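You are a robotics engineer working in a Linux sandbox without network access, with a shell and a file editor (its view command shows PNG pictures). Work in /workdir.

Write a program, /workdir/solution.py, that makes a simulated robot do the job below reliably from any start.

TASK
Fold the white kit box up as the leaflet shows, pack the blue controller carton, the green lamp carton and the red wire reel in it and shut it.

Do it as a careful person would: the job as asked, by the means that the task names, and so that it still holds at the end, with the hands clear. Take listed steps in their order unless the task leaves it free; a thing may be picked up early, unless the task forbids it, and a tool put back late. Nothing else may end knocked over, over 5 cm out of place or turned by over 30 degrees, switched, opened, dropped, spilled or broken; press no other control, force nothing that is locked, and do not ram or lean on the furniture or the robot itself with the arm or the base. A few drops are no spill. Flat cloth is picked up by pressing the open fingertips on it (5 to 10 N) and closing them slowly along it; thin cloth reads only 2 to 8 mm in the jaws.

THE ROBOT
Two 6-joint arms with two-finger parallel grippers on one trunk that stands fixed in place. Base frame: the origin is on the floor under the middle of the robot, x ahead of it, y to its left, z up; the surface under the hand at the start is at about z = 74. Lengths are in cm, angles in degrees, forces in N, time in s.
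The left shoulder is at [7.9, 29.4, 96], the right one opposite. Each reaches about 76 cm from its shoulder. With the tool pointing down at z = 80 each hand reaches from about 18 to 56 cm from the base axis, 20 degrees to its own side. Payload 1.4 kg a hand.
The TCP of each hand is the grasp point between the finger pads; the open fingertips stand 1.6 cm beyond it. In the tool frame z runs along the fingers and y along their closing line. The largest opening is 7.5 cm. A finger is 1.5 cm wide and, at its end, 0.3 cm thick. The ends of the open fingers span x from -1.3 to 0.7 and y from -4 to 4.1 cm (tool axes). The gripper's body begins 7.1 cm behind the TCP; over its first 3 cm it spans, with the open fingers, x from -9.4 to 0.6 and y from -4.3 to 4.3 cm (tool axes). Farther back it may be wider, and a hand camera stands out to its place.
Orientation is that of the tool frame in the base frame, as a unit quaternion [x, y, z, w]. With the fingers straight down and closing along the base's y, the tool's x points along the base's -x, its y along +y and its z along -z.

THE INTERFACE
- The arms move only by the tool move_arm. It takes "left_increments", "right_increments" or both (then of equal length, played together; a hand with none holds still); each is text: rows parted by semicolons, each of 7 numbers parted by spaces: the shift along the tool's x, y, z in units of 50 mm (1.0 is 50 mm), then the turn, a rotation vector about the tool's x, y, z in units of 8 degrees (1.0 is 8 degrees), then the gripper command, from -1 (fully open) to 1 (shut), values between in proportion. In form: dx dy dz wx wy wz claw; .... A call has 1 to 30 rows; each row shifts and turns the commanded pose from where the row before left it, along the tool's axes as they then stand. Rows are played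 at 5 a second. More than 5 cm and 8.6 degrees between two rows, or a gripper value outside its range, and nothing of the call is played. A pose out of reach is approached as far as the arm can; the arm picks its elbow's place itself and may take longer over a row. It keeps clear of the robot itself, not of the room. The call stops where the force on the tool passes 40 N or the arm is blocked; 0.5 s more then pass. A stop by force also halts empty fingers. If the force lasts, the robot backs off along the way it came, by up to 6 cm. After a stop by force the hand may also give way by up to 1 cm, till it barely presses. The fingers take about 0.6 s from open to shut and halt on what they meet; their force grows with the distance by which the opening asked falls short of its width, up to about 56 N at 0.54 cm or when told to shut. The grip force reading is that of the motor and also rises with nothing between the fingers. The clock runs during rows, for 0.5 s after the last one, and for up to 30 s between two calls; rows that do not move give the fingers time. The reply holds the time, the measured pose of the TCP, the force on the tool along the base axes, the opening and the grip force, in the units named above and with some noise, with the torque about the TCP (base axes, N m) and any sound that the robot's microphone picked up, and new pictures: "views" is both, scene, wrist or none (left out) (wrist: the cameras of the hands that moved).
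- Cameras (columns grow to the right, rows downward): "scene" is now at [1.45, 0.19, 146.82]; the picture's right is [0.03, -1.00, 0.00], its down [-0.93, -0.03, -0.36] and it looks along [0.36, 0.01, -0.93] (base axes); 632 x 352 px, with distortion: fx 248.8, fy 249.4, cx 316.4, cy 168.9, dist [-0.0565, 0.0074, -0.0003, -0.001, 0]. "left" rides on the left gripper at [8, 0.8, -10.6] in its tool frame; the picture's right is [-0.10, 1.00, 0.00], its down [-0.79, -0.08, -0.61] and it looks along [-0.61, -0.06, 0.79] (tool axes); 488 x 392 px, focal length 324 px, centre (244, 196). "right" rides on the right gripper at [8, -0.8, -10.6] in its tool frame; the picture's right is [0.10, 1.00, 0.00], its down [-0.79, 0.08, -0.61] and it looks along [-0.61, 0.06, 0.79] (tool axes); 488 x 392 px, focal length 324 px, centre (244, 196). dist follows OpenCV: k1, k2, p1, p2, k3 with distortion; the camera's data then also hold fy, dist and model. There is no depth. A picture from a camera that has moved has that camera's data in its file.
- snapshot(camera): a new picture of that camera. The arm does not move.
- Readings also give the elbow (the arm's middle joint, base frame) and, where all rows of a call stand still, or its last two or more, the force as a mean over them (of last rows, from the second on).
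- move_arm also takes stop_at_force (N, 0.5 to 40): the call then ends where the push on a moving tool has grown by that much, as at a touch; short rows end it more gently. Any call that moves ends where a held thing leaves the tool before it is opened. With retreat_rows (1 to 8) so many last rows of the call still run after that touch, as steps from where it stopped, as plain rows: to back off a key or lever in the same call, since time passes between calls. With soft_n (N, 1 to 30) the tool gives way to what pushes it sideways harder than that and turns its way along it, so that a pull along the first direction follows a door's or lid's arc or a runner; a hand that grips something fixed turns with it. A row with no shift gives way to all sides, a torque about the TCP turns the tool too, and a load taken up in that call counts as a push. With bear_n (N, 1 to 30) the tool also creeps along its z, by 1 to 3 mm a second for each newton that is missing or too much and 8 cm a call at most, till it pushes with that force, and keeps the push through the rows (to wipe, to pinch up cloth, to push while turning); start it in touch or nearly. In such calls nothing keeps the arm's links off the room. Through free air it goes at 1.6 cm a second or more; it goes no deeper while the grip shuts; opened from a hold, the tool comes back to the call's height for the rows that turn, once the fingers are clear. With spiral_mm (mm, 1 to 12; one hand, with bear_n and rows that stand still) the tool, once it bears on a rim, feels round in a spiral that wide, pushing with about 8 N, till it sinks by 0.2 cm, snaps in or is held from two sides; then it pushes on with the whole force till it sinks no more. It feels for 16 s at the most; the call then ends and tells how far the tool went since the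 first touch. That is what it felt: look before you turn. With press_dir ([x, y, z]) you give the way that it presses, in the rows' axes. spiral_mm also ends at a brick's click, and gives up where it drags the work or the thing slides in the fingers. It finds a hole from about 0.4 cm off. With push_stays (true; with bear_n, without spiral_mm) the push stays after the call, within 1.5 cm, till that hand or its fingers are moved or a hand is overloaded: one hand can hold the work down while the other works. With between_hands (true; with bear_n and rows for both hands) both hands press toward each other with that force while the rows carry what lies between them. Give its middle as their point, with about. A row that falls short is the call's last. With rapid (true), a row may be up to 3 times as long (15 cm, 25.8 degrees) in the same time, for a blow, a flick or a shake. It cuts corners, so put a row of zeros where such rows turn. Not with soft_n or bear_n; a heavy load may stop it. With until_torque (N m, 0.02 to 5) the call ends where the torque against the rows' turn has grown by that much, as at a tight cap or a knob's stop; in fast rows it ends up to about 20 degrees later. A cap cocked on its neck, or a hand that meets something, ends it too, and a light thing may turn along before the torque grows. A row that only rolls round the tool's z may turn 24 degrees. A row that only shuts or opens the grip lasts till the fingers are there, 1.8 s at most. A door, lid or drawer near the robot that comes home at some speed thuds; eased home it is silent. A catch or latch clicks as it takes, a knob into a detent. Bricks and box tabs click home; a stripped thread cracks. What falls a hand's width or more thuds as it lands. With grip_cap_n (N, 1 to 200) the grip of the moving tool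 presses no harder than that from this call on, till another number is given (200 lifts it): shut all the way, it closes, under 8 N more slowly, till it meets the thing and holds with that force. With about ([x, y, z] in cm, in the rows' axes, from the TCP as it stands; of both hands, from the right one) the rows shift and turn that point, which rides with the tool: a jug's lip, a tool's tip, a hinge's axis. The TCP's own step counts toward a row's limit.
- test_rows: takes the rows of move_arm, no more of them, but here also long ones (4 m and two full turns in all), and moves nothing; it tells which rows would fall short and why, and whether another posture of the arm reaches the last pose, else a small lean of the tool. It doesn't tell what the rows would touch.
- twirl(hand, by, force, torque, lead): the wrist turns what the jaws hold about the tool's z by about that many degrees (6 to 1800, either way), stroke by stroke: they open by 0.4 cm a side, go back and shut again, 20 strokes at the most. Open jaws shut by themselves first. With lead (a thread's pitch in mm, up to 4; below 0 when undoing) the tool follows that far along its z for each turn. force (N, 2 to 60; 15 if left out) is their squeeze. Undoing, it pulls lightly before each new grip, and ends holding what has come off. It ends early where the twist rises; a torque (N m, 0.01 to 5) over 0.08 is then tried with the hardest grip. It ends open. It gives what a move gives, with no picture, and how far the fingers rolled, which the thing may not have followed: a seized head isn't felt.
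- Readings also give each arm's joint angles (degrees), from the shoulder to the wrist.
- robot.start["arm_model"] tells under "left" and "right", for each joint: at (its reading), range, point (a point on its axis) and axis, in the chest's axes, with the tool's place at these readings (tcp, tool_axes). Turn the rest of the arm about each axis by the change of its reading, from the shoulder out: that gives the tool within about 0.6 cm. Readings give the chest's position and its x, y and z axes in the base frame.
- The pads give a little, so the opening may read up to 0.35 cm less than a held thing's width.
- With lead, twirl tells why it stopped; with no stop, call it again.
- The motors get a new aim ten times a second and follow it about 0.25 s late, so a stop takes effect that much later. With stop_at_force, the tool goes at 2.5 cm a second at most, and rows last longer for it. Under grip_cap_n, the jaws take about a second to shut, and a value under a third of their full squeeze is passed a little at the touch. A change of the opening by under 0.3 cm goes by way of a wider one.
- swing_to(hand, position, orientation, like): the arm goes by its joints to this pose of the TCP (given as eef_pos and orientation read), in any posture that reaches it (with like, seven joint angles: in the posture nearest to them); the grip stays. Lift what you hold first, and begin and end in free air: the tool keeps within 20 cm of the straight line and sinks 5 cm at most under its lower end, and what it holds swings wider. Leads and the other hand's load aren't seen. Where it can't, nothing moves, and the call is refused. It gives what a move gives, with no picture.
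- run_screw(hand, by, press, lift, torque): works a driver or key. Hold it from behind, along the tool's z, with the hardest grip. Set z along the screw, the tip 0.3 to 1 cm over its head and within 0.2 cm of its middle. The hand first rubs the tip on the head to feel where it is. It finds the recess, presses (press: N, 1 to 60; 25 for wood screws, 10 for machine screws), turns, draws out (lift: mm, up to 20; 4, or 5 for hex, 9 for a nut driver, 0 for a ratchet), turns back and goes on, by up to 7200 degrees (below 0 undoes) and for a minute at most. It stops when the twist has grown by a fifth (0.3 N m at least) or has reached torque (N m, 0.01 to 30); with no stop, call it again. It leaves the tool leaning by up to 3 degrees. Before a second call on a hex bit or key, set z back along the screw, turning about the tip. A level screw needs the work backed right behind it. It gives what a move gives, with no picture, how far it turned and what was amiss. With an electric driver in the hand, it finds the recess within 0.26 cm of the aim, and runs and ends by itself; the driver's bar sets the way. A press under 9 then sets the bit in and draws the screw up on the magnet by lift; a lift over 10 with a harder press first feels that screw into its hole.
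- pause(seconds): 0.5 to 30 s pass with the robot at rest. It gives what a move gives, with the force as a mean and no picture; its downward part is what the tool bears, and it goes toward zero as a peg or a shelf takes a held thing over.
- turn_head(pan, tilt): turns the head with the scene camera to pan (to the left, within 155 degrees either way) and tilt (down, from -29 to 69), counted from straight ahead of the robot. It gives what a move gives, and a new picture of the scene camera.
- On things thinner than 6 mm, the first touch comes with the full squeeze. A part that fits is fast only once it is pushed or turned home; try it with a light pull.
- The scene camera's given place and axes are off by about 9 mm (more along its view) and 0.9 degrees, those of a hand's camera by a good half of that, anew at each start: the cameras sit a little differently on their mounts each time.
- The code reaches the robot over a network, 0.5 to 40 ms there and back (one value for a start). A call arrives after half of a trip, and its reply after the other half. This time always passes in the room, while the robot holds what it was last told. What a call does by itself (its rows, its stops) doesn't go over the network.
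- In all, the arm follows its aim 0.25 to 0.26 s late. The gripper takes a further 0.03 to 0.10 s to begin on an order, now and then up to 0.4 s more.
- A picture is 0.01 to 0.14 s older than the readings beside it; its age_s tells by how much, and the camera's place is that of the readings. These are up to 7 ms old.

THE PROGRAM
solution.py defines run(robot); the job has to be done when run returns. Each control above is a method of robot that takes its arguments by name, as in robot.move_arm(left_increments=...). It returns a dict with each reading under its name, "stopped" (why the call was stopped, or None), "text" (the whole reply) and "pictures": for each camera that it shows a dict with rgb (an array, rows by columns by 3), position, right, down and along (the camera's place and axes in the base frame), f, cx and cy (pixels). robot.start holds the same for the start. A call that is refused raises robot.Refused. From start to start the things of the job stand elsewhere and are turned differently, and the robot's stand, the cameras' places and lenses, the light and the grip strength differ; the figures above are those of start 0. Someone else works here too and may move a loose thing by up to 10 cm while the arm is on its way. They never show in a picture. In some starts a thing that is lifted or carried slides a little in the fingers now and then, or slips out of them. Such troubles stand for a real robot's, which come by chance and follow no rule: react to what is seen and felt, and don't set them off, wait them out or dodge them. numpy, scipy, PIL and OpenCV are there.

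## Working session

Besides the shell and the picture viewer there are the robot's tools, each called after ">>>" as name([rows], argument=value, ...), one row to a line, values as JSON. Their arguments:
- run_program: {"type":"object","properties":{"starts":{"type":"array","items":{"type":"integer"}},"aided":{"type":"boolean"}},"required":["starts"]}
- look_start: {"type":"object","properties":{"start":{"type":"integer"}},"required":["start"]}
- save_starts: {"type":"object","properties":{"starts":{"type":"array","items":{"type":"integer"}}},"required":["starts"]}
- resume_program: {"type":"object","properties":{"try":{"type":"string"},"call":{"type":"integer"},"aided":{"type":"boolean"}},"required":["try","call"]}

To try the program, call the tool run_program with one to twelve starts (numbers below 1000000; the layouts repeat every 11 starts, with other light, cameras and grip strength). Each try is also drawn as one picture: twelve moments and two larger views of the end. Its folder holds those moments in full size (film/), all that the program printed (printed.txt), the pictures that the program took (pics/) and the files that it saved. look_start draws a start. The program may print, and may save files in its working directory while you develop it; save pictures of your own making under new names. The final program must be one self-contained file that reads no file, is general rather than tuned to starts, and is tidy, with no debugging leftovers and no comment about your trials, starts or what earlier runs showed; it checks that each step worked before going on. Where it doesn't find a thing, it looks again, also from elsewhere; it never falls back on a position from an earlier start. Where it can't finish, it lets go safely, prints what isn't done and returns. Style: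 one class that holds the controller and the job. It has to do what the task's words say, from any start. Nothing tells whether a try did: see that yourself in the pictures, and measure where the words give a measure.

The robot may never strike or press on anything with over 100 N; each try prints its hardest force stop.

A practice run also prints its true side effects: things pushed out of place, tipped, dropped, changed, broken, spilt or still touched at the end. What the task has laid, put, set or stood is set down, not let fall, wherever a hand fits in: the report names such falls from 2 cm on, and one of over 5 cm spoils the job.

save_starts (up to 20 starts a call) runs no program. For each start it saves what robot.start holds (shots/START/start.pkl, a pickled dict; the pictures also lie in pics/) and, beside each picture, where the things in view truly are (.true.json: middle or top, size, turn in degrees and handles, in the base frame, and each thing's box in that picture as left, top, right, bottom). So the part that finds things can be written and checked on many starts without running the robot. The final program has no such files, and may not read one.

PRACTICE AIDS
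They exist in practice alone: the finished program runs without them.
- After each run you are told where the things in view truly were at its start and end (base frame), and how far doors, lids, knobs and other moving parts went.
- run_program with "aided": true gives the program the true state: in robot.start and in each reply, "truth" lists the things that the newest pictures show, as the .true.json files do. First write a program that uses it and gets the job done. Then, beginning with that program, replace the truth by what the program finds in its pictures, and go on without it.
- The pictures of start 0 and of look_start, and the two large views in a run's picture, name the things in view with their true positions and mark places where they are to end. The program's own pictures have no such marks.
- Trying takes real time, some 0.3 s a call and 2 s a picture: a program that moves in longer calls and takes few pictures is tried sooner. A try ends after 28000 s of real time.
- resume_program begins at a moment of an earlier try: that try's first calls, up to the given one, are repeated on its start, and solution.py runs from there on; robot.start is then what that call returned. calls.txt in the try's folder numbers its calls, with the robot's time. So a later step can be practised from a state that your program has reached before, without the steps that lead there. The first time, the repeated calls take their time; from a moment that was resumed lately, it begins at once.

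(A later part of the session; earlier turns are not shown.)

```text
truly, at the end (base frame, cm): white kit box middle [36.5, 2.2, 74.1], turned -179.0 degrees; blue controller carton middle [40.2, 1.7, 75.2], turned -89.0 degrees; white kit box inside top [36.5, 2.0, 74.3], turned -179.0 degrees; green lamp carton middle [33.7, 4.4, 75.2], turned -179.0 degrees; red wire reel middle [33.2, -0.8, 75.2], turned 38.0 degrees; white kit box wall top middle [36.5, 8.6, 79.3], turned to 89.4 degrees (shut 90.0, open 0.0); white kit box front wall middle [36.4, 8.9, 76.7], turned to 89.4 degrees (shut 90.0, open 0.0); white kit box inner wall middle [36.5, 8.2, 76.7], turned to 89.8 degrees (shut 90.0, open 0.0); white kit box lid flap middle [36.5, 7.7, 76.5], turned to 84.5 degrees (shut 90.0, open 0.0); white kit box back wall middle [36.6, -4.6, 76.7], turned to 87.7 degrees (shut 90.0, open 0.0); white kit box right back ear middle [30.8, -4.2, 76.7], turned to 89.6 degrees (shut 90.0, open 0.0); white kit box lid middle [36.5, 1.5, 78.9], turned to 95.2 degrees (shut 90.0, open 0.0); white kit box left back ear middle [42.4, -4.1, 76.7], turned to 89.5 degrees (shut 90.0, open 0.0); white kit box right side middle [27.9, 2.1, 76.7], turned to 89.8 degrees (shut 90.0, open 0.0); white kit box right lid wing middle [28.4, 1.6, 77.0], turned to 93.7 degrees (shut 90.0, open 0.0); white kit box left side middle [45.2, 2.3, 76.7], turned to 90.2 degrees (shut 90.0, open 0.0)
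truly, parts that move: white kit box right side turns from 90 (shut) to 0 (open) degrees: -0 at the start, -0 to 154.8 on the way, 89.8 at the end; white kit box right front ear turns from 90 (shut) to 0 (open) degrees: -0 at the start, -58.1 to 159.5 on the way, 89.6 at the end; white kit box right back ear turns from 90 (shut) to 0 (open) degrees: 0 at the start, -58.1 to 159.6 on the way, 89.6 at the end; white kit box inner wall turns from 90 (shut) to 0 (open) degrees: -0 at the start, -0 to 100.6 on the way, 89.8 at the end; white kit box wall top turns from 90 (shut) to 0 (open) degrees: -0 at the start, -0.1 to 97.5 on the way, 89.4 at the end; white kit box front wall turns from 90 (shut) to 0 (open) degrees: -0 at the start, -0.9 to 90.6 on the way, 89.4 at the end; white kit box left front ear turns from 90 (shut) to 0 (open) degrees: -0 at the start, -37.8 to 153.3 on the way, 89.6 at the end; white kit box right lid wing turns from 90 (shut) to 0 (open) degrees: 0 at the start, 0 to 165.3 on the way, 93.7 at the end
The kit box is folded, packed and shut.

start 149: the program ran to its end; ended at 1492 s after 941 calls; force stops 1, the hardest at 40 N; side effects: none; picture: runs/098_start149/film.png
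truly, at the start (base frame, cm): white kit box middle [40.4, -2.8, 74.1], turned -69.0 degrees; blue controller carton middle [35.5, 17.3, 74.9], turned 165.0 degrees; white kit box inside top [40.6, -2.7, 74.3], turned -69.0 degrees; green lamp carton middle [49.6, -23.9, 74.9], turned -169.0 degrees; red wire reel middle [25.4, -31.4, 74.9], turned -29.0 degrees; white kit box left side middle [36.4, 7.7, 74.1], turned to -0.0 degrees (shut 90.0, open 0.0); white kit box left front ear middle [27.7, 4.3, 74.1], turned to -0.0 degrees (shut 90.0, open 0.0); white kit box right front ear middle [35.8, -16.6, 74.1], turned to -0.0 degrees (shut 90.0, open 0.0); white kit box left back ear middle [44.9, 11.0, 74.1], turned to 0.0 degrees (shut 90.0, open 0.0); white kit box front wall middle [31.8, -6.1, 74.1], turned to -0.0 degrees (shut 90.0, open 0.0); white kit box right side middle [44.4, -13.3, 74.1], turned to -0.0 degrees (shut 90.0, open 0.0); white kit box wall top middle [29.1, -7.1, 74.1], turned to -0.0 degrees (shut 90.0, open 0.0); white kit box inner wall middle [26.4, -8.2, 74.1], turned to -0.0 degrees (shut 90.0, open 0.0); white kit box back wall middle [49.0, 0.5, 74.1], turned to -0.0 degrees (shut 90.0, open 0.0); white kit box left lid wing middle [53.8, 13.2, 74.1], turned to 0.0 degrees (shut 90.0, open 0.0); white kit box right back ear middle [53.0, -9.9, 74.1], turned to 0.0 degrees (shut 90.0, open 0.0)
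truly, at the end (base frame, cm): white kit box middle [36.2, 1.8, 74.1], turned 179.0 degrees; blue controller carton middle [40.1, 1.2, 75.2], turned 90.0 degrees; white kit box inside top [36.2, 1.7, 74.3], turned 179.0 degrees; green lamp carton middle [33.0, 3.8, 75.2], turned 180.0 degrees; red wire reel middle [32.4, -1.3, 75.2], turned 170.0 degrees; white kit box wall top middle [36.3, 8.2, 79.2], turned to 91.7 degrees (shut 90.0, open 0.0); white kit box front wall middle [36.3, 8.5, 76.7], turned to 89.4 degrees (shut 90.0, open 0.0); white kit box inner wall middle [36.3, 7.8, 76.7], turned to 87.5 degrees (shut 90.0, open 0.0); white kit box lid flap middle [36.2, 7.3, 76.5], turned to 84.5 degrees (shut 90.0, open 0.0); white kit box back wall middle [36.1, -4.9, 76.7], turned to 87.7 degrees (shut 90.0, open 0.0); white kit box right back ear middle [30.3, -4.5, 76.7], turned to 89.5 degrees (shut 90.0, open 0.0); white kit box left back ear middle [41.9, -4.6, 76.7], turned to 89.5 degrees (shut 90.0, open 0.0); white kit box lid middle [36.2, 1.1, 78.9], turned to 95.2 degrees (shut 90.0, open 0.0); white kit box right side middle [27.5, 1.9, 76.7], turned to 89.8 degrees (shut 90.0, open 0.0); white kit box right lid wing middle [28.0, 1.4, 77.0], turned to 91.1 degrees (shut 90.0, open 0.0); white kit box left side middle [44.8, 1.7, 76.7], turned to 90.1 degrees (shut 90.0, open 0.0)
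truly, parts that move: white kit box left side turns from 90 (shut) to 0 (open) degrees: -0 at the start, -0 to 155.9 on the way, 90.1 at the end; white kit box left front ear turns from 90 (shut) to 0 (open) degrees: -0 at the start, -61.7 to 156.5 on the way, 89.6 at the end; white kit box right front ear turns from 90 (shut) to 0 (open) degrees: -0 at the start, -32.6 to 159.2 on the way, 89.6 at the end; white kit box left back ear turns from 90 (shut) to 0 (open) degrees: 0 at the start, -61.6 to 156.8 on the way, 89.5 at the end; white kit box front wall turns from 90 (shut) to 0 (open) degrees: -0 at the start, -2.9 to 90.6 on the way, 89.4 at the end; white kit box right side turns from 90 (shut) to 0 (open) degrees: -0 at the start, -0 to 147.9 on the way, 89.8 at the end; white kit box wall top turns from 90 (shut) to 0 (open) degrees: -0 at the start, -0.9 to 97.5 on the way, 91.7 at the end; white kit box inner wall turns from 90 (shut) to 0 (open) degrees: -0 at the start, -0 to 104.5 on the way, 87.5 at the end
The kit box is folded, packed and shut.

start 150: the program ran to its end; ended at 1632 s after 1050 calls; force stops 0; side effects: none; picture: runs/098_start150/film.png
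truly, at the start (base frame, cm): white kit box middle [49.0, -3.1, 74.1], turned -178.0 degrees; blue controller carton middle [34.0, 22.0, 74.9], turned 58.0 degrees; white kit box inside top [49.0, -3.2, 74.3], turned -178.0 degrees; green lamp carton middle [30.5, -11.0, 74.9], turned 61.0 degrees; red wire reel middle [38.3, -33.2, 74.9], turned 127.0 degrees; white kit box right back ear middle [38.1, -12.6, 74.1], turned to 0.0 degrees (shut 90.0, open 0.0); white kit box right front ear middle [37.6, 5.9, 74.1], turned to -0.0 degrees (shut 90.0, open 0.0); white kit box right lid wing middle [39.4, -21.6, 74.1], turned to 0.0 degrees (shut 90.0, open 0.0); white kit box right side middle [37.8, -3.4, 74.1], turned to -0.0 degrees (shut 90.0, open 0.0); white kit box back wall middle [49.3, -12.3, 74.1], turned to -0.0 degrees (shut 90.0, open 0.0); white kit box lid middle [49.5, -21.0, 74.1], turned to -0.0 degrees (shut 90.0, open 0.0); white kit box wall top middle [48.7, 9.0, 74.1], turned to -0.0 degrees (shut 90.0, open 0.0); white kit box inner wall middle [48.6, 11.9, 74.1], turned to -0.0 degrees (shut 90.0, open 0.0); white kit box front wall middle [48.8, 6.1, 74.1], turned to -0.0 degrees (shut 90.0, open 0.0); white kit box lid flap middle [49.7, -29.2, 74.1], turned to 0.0 degrees (shut 90.0, open 0.0); white kit box left lid wing middle [59.6, -21.0, 74.1], turned to 0.0 degrees (shut 90.0, open 0.0)
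truly, at the end (base frame, cm): white kit box middle [36.5, 2.2, 74.1], turned -180.0 degrees; blue controller carton middle [40.1, 2.1, 75.2], turned -90.0 degrees; white kit box inside top [36.5, 2.0, 74.3], turned -180.0 degrees; green lamp carton middle [33.2, 4.6, 75.2], turned 1.0 degrees; red wire reel middle [33.1, -0.8, 75.2], turned -120.0 degrees; white kit box wall top middle [36.4, 8.5, 79.3], turned to 87.2 degrees (shut 90.0, open 0.0); white kit box front wall middle [36.4, 8.8, 76.7], turned to 89.4 degrees (shut 90.0, open 0.0); white kit box inner wall middle [36.4, 8.1, 76.8], turned to 92.0 degrees (shut 90.0, open 0.0); white kit box lid flap middle [36.4, 7.7, 76.5], turned to 84.6 degrees (shut 90.0, open 0.0); white kit box back wall middle [36.5, -4.6, 76.7], turned to 87.7 degrees (shut 90.0, open 0.0); white kit box right back ear middle [30.7, -4.2, 76.7], turned to 89.6 degrees (shut 90.0, open 0.0); white kit box left back ear middle [42.3, -4.1, 76.7], turned to 89.5 degrees (shut 90.0, open 0.0); white kit box lid middle [36.5, 1.5, 78.9], turned to 95.2 degrees (shut 90.0, open 0.0); white kit box right side middle [27.8, 2.1, 76.7], turned to 89.8 degrees (shut 90.0, open 0.0); white kit box right lid wing middle [28.3, 1.6, 77.0], turned to 91.9 degrees (shut 90.0, open 0.0); white kit box left side middle [45.1, 2.2, 76.7], turned to 90.2 degrees (shut 90.0, open 0.0)
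truly, parts that move: white kit box right back ear turns from 90 (shut) to 0 (open) degrees: 0 at the start, -48.7 to 159.4 on the way, 89.6 at the end; white kit box right front ear turns from 90 (shut) to 0 (open) degrees: -0 at the start, -48.7 to 158.4 on the way, 89.6 at the end; white kit box right lid wing turns from 90 (shut) to 0 (open) degrees: 0 at the start, 0 to 161.5 on the way, 91.9 at the end; white kit box right side turns from 90 (shut) to 0 (open) degrees: -0 at the start, -0 to 152.1 on the way, 89.8 at the end; white kit box back wall turns from 90 (shut) to 0 (open) degrees: -0 at the start, -0.9 to 90.5 on the way, 87.7 at the end; white kit box lid turns from 90 (shut) to 0 (open) degrees: -0 at the start, -6.2 to 95.2 on the way, 95.2 at the end; white kit box wall top turns from 90 (shut) to 0 (open) degrees: -0 at the start, -1.3 to 97.5 on the way, 87.2 at the end; white kit box inner wall turns from 90 (shut) to 0 (open) degrees: -0 at the start, -0 to 106.6 on the way, 92 at the end
The kit box is folded, packed and shut.

start 151: the program ran to its end; ended at 1529 s after 968 calls; force stops 0; side effects: none; picture: runs/098_start151/film.png
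truly, at the start (base frame, cm): white kit box middle [45.1, 12.5, 74.1], turned -46.0 degrees; blue controller carton middle [22.5, 1.0, 74.9], turned -106.0 degrees; white kit box inside top [45.2, 12.6, 74.3], turned -46.0 degrees; green lamp carton middle [50.6, -18.0, 74.9], turned 44.0 degrees; red wire reel middle [32.2, -11.6, 74.9], turned -117.0 degrees; white kit box left front ear middle [30.7, 14.2, 74.1], turned to -0.0 degrees (shut 90.0, open 0.0); white kit box wall top middle [36.3, 4.1, 74.1], turned to -0.0 degrees (shut 90.0, open 0.0); white kit box front wall middle [38.4, 6.1, 74.1], turned to -0.0 degrees (shut 90.0, open 0.0); white kit box inner wall middle [34.3, 2.2, 74.1], turned to -0.0 degrees (shut 90.0, open 0.0); white kit box left side middle [37.3, 20.6, 74.1], turned to -0.0 degrees (shut 90.0, open 0.0); white kit box right front ear middle [46.1, -2.0, 74.1], turned to -0.0 degrees (shut 90.0, open 0.0); white kit box left back ear middle [44.0, 27.0, 74.1], turned to 0.0 degrees (shut 90.0, open 0.0); white kit box right side middle [52.8, 4.4, 74.1], turned to -0.0 degrees (shut 90.0, open 0.0); white kit box back wall middle [51.8, 18.9, 74.1], turned to -0.0 degrees (shut 90.0, open 0.0); white kit box right back ear middle [59.5, 10.8, 74.1], turned to 0.0 degrees (shut 90.0, open 0.0); white kit box left lid wing middle [51.3, 32.4, 74.1], turned to 0.0 degrees (shut 90.0, open 0.0)
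truly, at the end (base frame, cm): white kit box middle [36.3, 1.7, 74.1], turned 178.0 degrees; blue controller carton middle [40.2, 0.9, 75.2], turned -93.0 degrees; white kit box inside top [36.3, 1.5, 74.3], turned 178.0 degrees; green lamp carton middle [33.1, 3.9, 75.2], turned -1.0 degrees; red wire reel middle [32.5, -1.0, 75.2], turned -46.0 degrees; white kit box wall top middle [36.5, 8.0, 79.3], turned to 85.3 degrees (shut 90.0, open 0.0); white kit box front wall middle [36.5, 8.4, 76.7], turned to 89.5 degrees (shut 90.0, open 0.0); white kit box inner wall middle [36.5, 7.6, 76.8], turned to 93.9 degrees (shut 90.0, open 0.0); white kit box lid flap middle [36.4, 7.2, 76.5], turned to 84.4 degrees (shut 90.0, open 0.0); white kit box back wall middle [36.1, -5.1, 76.7], turned to 87.7 degrees (shut 90.0, open 0.0); white kit box right back ear middle [30.3, -4.5, 76.7], turned to 89.7 degrees (shut 90.0, open 0.0); white kit box lid middle [36.3, 1.0, 78.9], turned to 95.3 degrees (shut 90.0, open 0.0); white kit box left back ear middle [41.9, -4.8, 76.7], turned to 89.5 degrees (shut 90.0, open 0.0); white kit box right side middle [27.6, 1.9, 76.7], turned to 89.8 degrees (shut 90.0, open 0.0); white kit box right lid wing middle [28.1, 1.4, 77.0], turned to 90.9 degrees (shut 90.0, open 0.0); white kit box left side middle [44.9, 1.4, 76.7], turned to 90.1 degrees (shut 90.0, open 0.0)
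truly, parts that move: white kit box left front ear turns from 90 (shut) to 0 (open) degrees: -0 at the start, -64.9 to 159 on the way, 89.6 at the end; white kit box wall top turns from 90 (shut) to 0 (open) degrees: -0 at the start, -0.4 to 97.6 on the way, 85.3 at the end; white kit box front wall turns from 90 (shut) to 0 (open) degrees: -0 at the start, -0.7 to 90.6 on the way, 89.5 at the end; white kit box inner wall turns from 90 (shut) to 0 (open) degrees: -0 at the start, -0 to 108.3 on the way, 93.9 at the end; white kit box left side turns from 90 (shut) to 0 (open) degrees: -0 at the start, -0 to 156.8 on the way, 90.1 at the end; white kit box right front ear turns from 90 (shut) to 0 (open) degrees: -0 at the start, -38.1 to 159.2 on the way, 89.6 at the end; white kit box left back ear turns from 90 (shut) to 0 (open) degrees: 0 at the start, -64.9 to 157.2 on the way, 89.5 at the end; white kit box right side turns from 90 (shut) to 0 (open) degrees: -0 at the start, -0 to 149.4 on the way, 89.8 at the end
The kit box is folded, packed and shut.

start 152: the program ran to its end; ended at 1396 s after 874 calls; force stops 0; side effects: none; picture: runs/098_start152/film.png
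truly, at the start (base frame, cm): white kit box middle [52.8, -9.4, 74.1], turned -26.0 degrees; blue controller carton middle [35.3, 11.2, 74.9], turned 138.0 degrees; white kit box inside top [52.9, -9.2, 74.3], turned -26.0 degrees; green lamp carton middle [34.2, 0.1, 74.9], turned 168.0 degrees; red wire reel middle [30.2, -31.0, 74.9], turned 76.0 degrees; white kit box left front ear middle [38.6, -12.7, 74.1], turned to -0.0 degrees (shut 90.0, open 0.0); white kit box inner wall middle [46.1, -22.8, 74.1], turned to -0.0 degrees (shut 90.0, open 0.0); white kit box wall top middle [47.4, -20.2, 74.1], turned to -0.0 degrees (shut 90.0, open 0.0); white kit box front wall middle [48.7, -17.6, 74.1], turned to -0.0 degrees (shut 90.0, open 0.0); white kit box left side middle [42.7, -4.4, 74.1], turned to -0.0 degrees (shut 90.0, open 0.0); white kit box left back ear middle [46.8, 3.8, 74.1], turned to 0.0 degrees (shut 90.0, open 0.0); white kit box right front ear middle [58.7, -22.6, 74.1], turned to -0.0 degrees (shut 90.0, open 0.0); white kit box left lid wing middle [51.8, 11.5, 74.1], turned to 0.0 degrees (shut 90.0, open 0.0); white kit box right side middle [62.8, -14.3, 74.1], turned to -0.0 degrees (shut 90.0, open 0.0); white kit box back wall middle [56.9, -1.1, 74.1], turned to -0.0 degrees (shut 90.0, open 0.0); white kit box lid middle [60.8, 6.7, 74.1], turned to -0.0 degrees (shut 90.0, open 0.0)
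truly, at the end (base frame, cm): white kit box middle [36.7, 2.4, 74.1], turned 180.0 degrees; blue controller carton middle [40.3, 1.9, 75.2], turned 90.0 degrees; white kit box inside top [36.7, 2.2, 74.3], turned 180.0 degrees; green lamp carton middle [33.8, 4.9, 75.2], turned -180.0 degrees; red wire reel middle [33.1, -0.6, 75.2], turned -171.0 degrees; white kit box wall top middle [36.7, 8.7, 79.3], turned to 82.5 degrees (shut 90.0, open 0.0); white kit box front wall middle [36.7, 9.1, 76.7], turned to 89.5 degrees (shut 90.0, open 0.0); white kit box inner wall middle [36.7, 8.4, 76.8], turned to 96.6 degrees (shut 90.0, open 0.0); white kit box lid flap middle [36.7, 7.9, 76.7], turned to 85.6 degrees (shut 90.0, open 0.0); white kit box back wall middle [36.7, -4.4, 76.7], turned to 87.6 degrees (shut 90.0, open 0.0); white kit box right back ear middle [30.9, -3.9, 76.7], turned to 89.4 degrees (shut 90.0, open 0.0); white kit box lid middle [36.7, 1.7, 79.0], turned to 94.2 degrees (shut 90.0, open 0.0); white kit box right side middle [28.0, 2.4, 76.7], turned to 89.6 degrees (shut 90.0, open 0.0); white kit box left back ear middle [42.5, -4.0, 76.7], turned to 89.4 degrees (shut 90.0, open 0.0); white kit box left side middle [45.4, 2.4, 76.7], turned to 89.6 degrees (shut 90.0, open 0.0); white kit box left lid wing middle [44.9, 1.9, 77.1], turned to 90.0 degrees (shut 90.0, open 0.0)
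truly, parts that move: white kit box left front ear turns from 90 (shut) to 0 (open) degrees: -0 at the start, -35 to 156.2 on the way, 89.6 at the end; white kit box inner wall turns from 90 (shut) to 0 (open) degrees: -0 at the start, -0 to 108.6 on the way, 96.6 at the end; white kit box wall top turns from 90 (shut) to 0 (open) degrees: -0 at the start, -0.9 to 85.4 on the way, 82.5 at the end; white kit box front wall turns from 90 (shut) to 0 (open) degrees: -0 at the start, -2.6 to 91.7 on the way, 89.5 at the end; white kit box left side turns from 90 (shut) to 0 (open) degrees: -0 at the start, -0 to 148.7 on the way, 89.6 at the end; white kit box left back ear turns from 90 (shut) to 0 (open) degrees: 0 at the start, -34.9 to 156.9 on the way, 89.4 at the end; white kit box right front ear turns from 90 (shut) to 0 (open) degrees: -0 at the start, -28.3 to 159.7 on the way, 89.6 at the end; white kit box left lid wing turns from 90 (shut) to 0 (open) degrees: 0 at the start, 0 to 158.8 on the way, 90 at the end
The kit box is folded, packed and shut.

start 153: the program ran to its end; ended at 1498 s after 984 calls; force stops 1, the hardest at 40 N; side effects: none; picture: runs/098_start153/film.png
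truly, at the start (base frame, cm): white kit box middle [41.7, -10.6, 74.1], turned -49.0 degrees; blue controller carton middle [23.9, 26.0, 74.9], turned -136.0 degrees; white kit box inside top [41.8, -10.5, 74.3], turned -49.0 degrees; green lamp carton middle [31.6, -44.0, 74.9], turned -171.0 degrees; red wire reel middle [43.5, -38.0, 74.9], turned -107.0 degrees; white kit box left side middle [34.4, -2.1, 74.1], turned to -0.0 degrees (shut 90.0, open 0.0); white kit box left front ear middle [27.4, -8.1, 74.1], turned to -0.0 degrees (shut 90.0, open 0.0); white kit box inner wall middle [30.3, -20.4, 74.1], turned to -0.0 degrees (shut 90.0, open 0.0); white kit box left back ear middle [41.4, 3.8, 74.1], turned to 0.0 degrees (shut 90.0, open 0.0); white kit box wall top middle [32.5, -18.5, 74.1], turned to -0.0 degrees (shut 90.0, open 0.0); white kit box front wall middle [34.6, -16.6, 74.1], turned to -0.0 degrees (shut 90.0, open 0.0); white kit box right front ear middle [41.9, -25.2, 74.1], turned to -0.0 degrees (shut 90.0, open 0.0); white kit box back wall middle [48.7, -4.6, 74.1], turned to -0.0 degrees (shut 90.0, open 0.0); white kit box left lid wing middle [49.0, 8.9, 74.1], turned to 0.0 degrees (shut 90.0, open 0.0); white kit box right side middle [49.0, -19.2, 74.1], turned to -0.0 degrees (shut 90.0, open 0.0); white kit box lid middle [55.3, 1.0, 74.1], turned to -0.0 degrees (shut 90.0, open 0.0)
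truly, at the end (base frame, cm): white kit box middle [35.8, 2.8, 74.1], turned 179.0 degrees; blue controller carton middle [39.9, 2.2, 75.2], turned 89.0 degrees; white kit box inside top [35.8, 2.6, 74.3], turned 179.0 degrees; green lamp carton middle [32.8, 5.3, 75.2], turned 179.0 degrees; red wire reel middle [32.1, 0.1, 75.2], turned -7.0 degrees; white kit box wall top middle [35.9, 9.2, 79.3], turned to 84.3 degrees (shut 90.0, open 0.0); white kit box front wall middle [35.9, 9.5, 76.7], turned to 89.5 degrees (shut 90.0, open 0.0); white kit box inner wall middle [35.9, 8.8, 76.8], turned to 94.9 degrees (shut 90.0, open 0.0); white kit box lid flap middle [35.9, 8.3, 76.5], turned to 85.0 degrees (shut 90.0, open 0.0); white kit box back wall middle [35.6, -3.9, 76.7], turned to 88.2 degrees (shut 90.0, open 0.0); white kit box lid middle [35.8, 2.2, 78.9], turned to 94.8 degrees (shut 90.0, open 0.0); white kit box right back ear middle [29.8, -3.4, 76.7], turned to 90.4 degrees (shut 90.0, open 0.0); white kit box right side middle [27.1, 3.0, 76.7], turned to 89.7 degrees (shut 90.0, open 0.0); white kit box right lid wing middle [27.7, 2.5, 77.0], turned to 92.5 degrees (shut 90.0, open 0.0); white kit box left back ear middle [41.4, -3.7, 76.7], turned to 89.5 degrees (shut 90.0, open 0.0); white kit box left side middle [44.4, 2.6, 76.7], turned to 89.7 degrees (shut 90.0, open 0.0)
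truly, parts that move: white kit box left side turns from 90 (shut) to 0 (open) degrees: -0 at the start, -0 to 151.4 on the way, 89.7 at the end; white kit box left front ear turns from 90 (shut) to 0 (open) degrees: -0 at the start, -46.1 to 155.7 on the way, 89.6 at the end; white kit box inner wall turns from 90 (shut) to 0 (open) degrees: -0 at the start, -0.2 to 109 on the way, 94.9 at the end; white kit box left back ear turns from 90 (shut) to 0 (open) degrees: 0 at the start, -46.1 to 151.3 on the way, 89.5 at the end; white kit box wall top turns from 90 (shut) to 0 (open) degrees: -0 at the start, -0.8 to 94.3 on the way, 84.3 at the end; white kit box front wall turns from 90 (shut) to 0 (open) degrees: -0 at the start, -1 to 90.9 on the way, 89.5 at the end; white kit box right front ear turns from 90 (shut) to 0 (open) degrees: -0 at the start, -55.6 to 159.4 on the way, 89.6 at the end; white kit box back wall turns from 90 (shut) to 0 (open) degrees: -0 at the start, -2.2 to 90.5 on the way, 88.2 at the end
The kit box is folded, packed and shut.

start 154: the program ran to its end; ended at 1459 s after 917 calls; force stops 1, the hardest at 40 N; side effects: none; picture: runs/098_start154/film.png
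truly, at the start (base frame, cm): white kit box middle [41.4, 5.3, 74.1], turned -72.0 degrees; blue controller carton middle [48.2, 29.4, 74.9], turned 101.0 degrees; white kit box inside top [41.6, 5.4, 74.3], turned -72.0 degrees; green lamp carton middle [53.8, -11.6, 74.9], turned 55.0 degrees; red wire reel middle [38.1, -16.1, 74.9], turned -119.0 degrees; white kit box left front ear middle [29.2, 13.2, 74.1], turned to -0.0 degrees (shut 90.0, open 0.0); white kit box inner wall middle [27.1, 0.8, 74.1], turned to -0.0 degrees (shut 90.0, open 0.0); white kit box wall top middle [29.9, 1.7, 74.1], turned to -0.0 degrees (shut 90.0, open 0.0); white kit box front wall middle [32.6, 2.5, 74.1], turned to -0.0 degrees (shut 90.0, open 0.0); white kit box left side middle [38.0, 16.0, 74.1], turned to -0.0 degrees (shut 90.0, open 0.0); white kit box right front ear middle [36.0, -8.1, 74.1], turned to -0.0 degrees (shut 90.0, open 0.0); white kit box left back ear middle [46.8, 18.8, 74.1], turned to 0.0 degrees (shut 90.0, open 0.0); white kit box right side middle [44.8, -5.4, 74.1], turned to -0.0 degrees (shut 90.0, open 0.0); white kit box back wall middle [50.2, 8.1, 74.1], turned to -0.0 degrees (shut 90.0, open 0.0); white kit box right back ear middle [53.5, -2.6, 74.1], turned to 0.0 degrees (shut 90.0, open 0.0); white kit box left lid wing middle [55.7, 20.4, 74.1], turned to 0.0 degrees (shut 90.0, open 0.0)
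truly, at the end (base frame, cm): white kit box middle [36.2, 2.1, 74.1], turned -178.0 degrees; blue controller carton middle [40.2, 1.5, 75.2], turned 94.0 degrees; white kit box inside top [36.2, 1.9, 74.3], turned -178.0 degrees; green lamp carton middle [32.9, 4.3, 75.2], turned 3.0 degrees; red wire reel middle [32.9, -1.1, 75.2], turned -37.0 degrees; white kit box wall top middle [35.9, 8.4, 79.3], turned to 89.4 degrees (shut 90.0, open 0.0); white kit box front wall middle [35.9, 8.7, 76.7], turned to 89.4 degrees (shut 90.0, open 0.0); white kit box inner wall middle [36.0, 8.0, 76.7], turned to 89.8 degrees (shut 90.0, open 0.0); white kit box lid flap middle [36.0, 7.6, 76.5], turned to 84.4 degrees (shut 90.0, open 0.0); white kit box right back ear middle [30.7, -4.5, 76.7], turned to 89.6 degrees (shut 90.0, open 0.0); white kit box back wall middle [36.5, -4.7, 76.7], turned to 87.7 degrees (shut 90.0, open 0.0); white kit box left back ear middle [42.3, -4.0, 76.7], turned to 89.5 degrees (shut 90.0, open 0.0); white kit box lid middle [36.2, 1.3, 78.9], turned to 95.3 degrees (shut 90.0, open 0.0); white kit box right side middle [27.6, 1.7, 76.7], turned to 89.8 degrees (shut 90.0, open 0.0); white kit box right lid wing middle [28.1, 1.2, 77.0], turned to 92.1 degrees (shut 90.0, open 0.0); white kit box left side middle [44.8, 2.4, 76.7], turned to 90.0 degrees (shut 90.0, open 0.0)
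truly, parts that move: white kit box left front ear turns from 90 (shut) to 0 (open) degrees: -0 at the start, -54 to 155.7 on the way, 89.6 at the end; white kit box inner wall turns from 90 (shut) to 0 (open) degrees: -0 at the start, -0 to 108.4 on the way, 89.8 at the end; white kit box wall top turns from 90 (shut) to 0 (open) degrees: -0 at the start, -1 to 97.4 on the way, 89.4 at the end; white kit box front wall turns from 90 (shut) to 0 (open) degrees: -0 at the start, -1.6 to 90.6 on the way, 89.4 at the end; white kit box left side turns from 90 (shut) to 0 (open) degrees: -0 at the start, -0 to 153.6 on the way, 90 at the end; white kit box right front ear turns from 90 (shut) to 0 (open) degrees: -0 at the start, -30 to 159 on the way, 89.6 at the end; white kit box left back ear turns from 90 (shut) to 0 (open) degrees: 0 at the start, -53.9 to 155 on the way, 89.5 at the end; white kit box right side turns from 90 (shut) to 0 (open) degrees: -0 at the start, -0 to 147.5 on the way, 89.8 at the end
The kit box is folded, packed and shut.
```

```bash
cd /workdir; cmp solution.py dev/box_097.py && cmp solution.py runs/098_start154/solution.py && echo "final file = tested file"; grep -nE "^(import|from|class) " solution.py
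```

```text
final file = tested file
7:import re
8:from collections import namedtuple
9:from contextlib import suppress
10:from itertools import cycle, product
11:from types import SimpleNamespace
13:import cv2
14:import numpy as np
15:from scipy.ndimage import gaussian_filter, map_coordinates
16:from scipy.optimize import least_squares
17:from scipy.spatial.transform import Rotation
63:class Trouble(Exception):
67:class OutOfReach(Trouble):
364:class KitBoxPacker:
```

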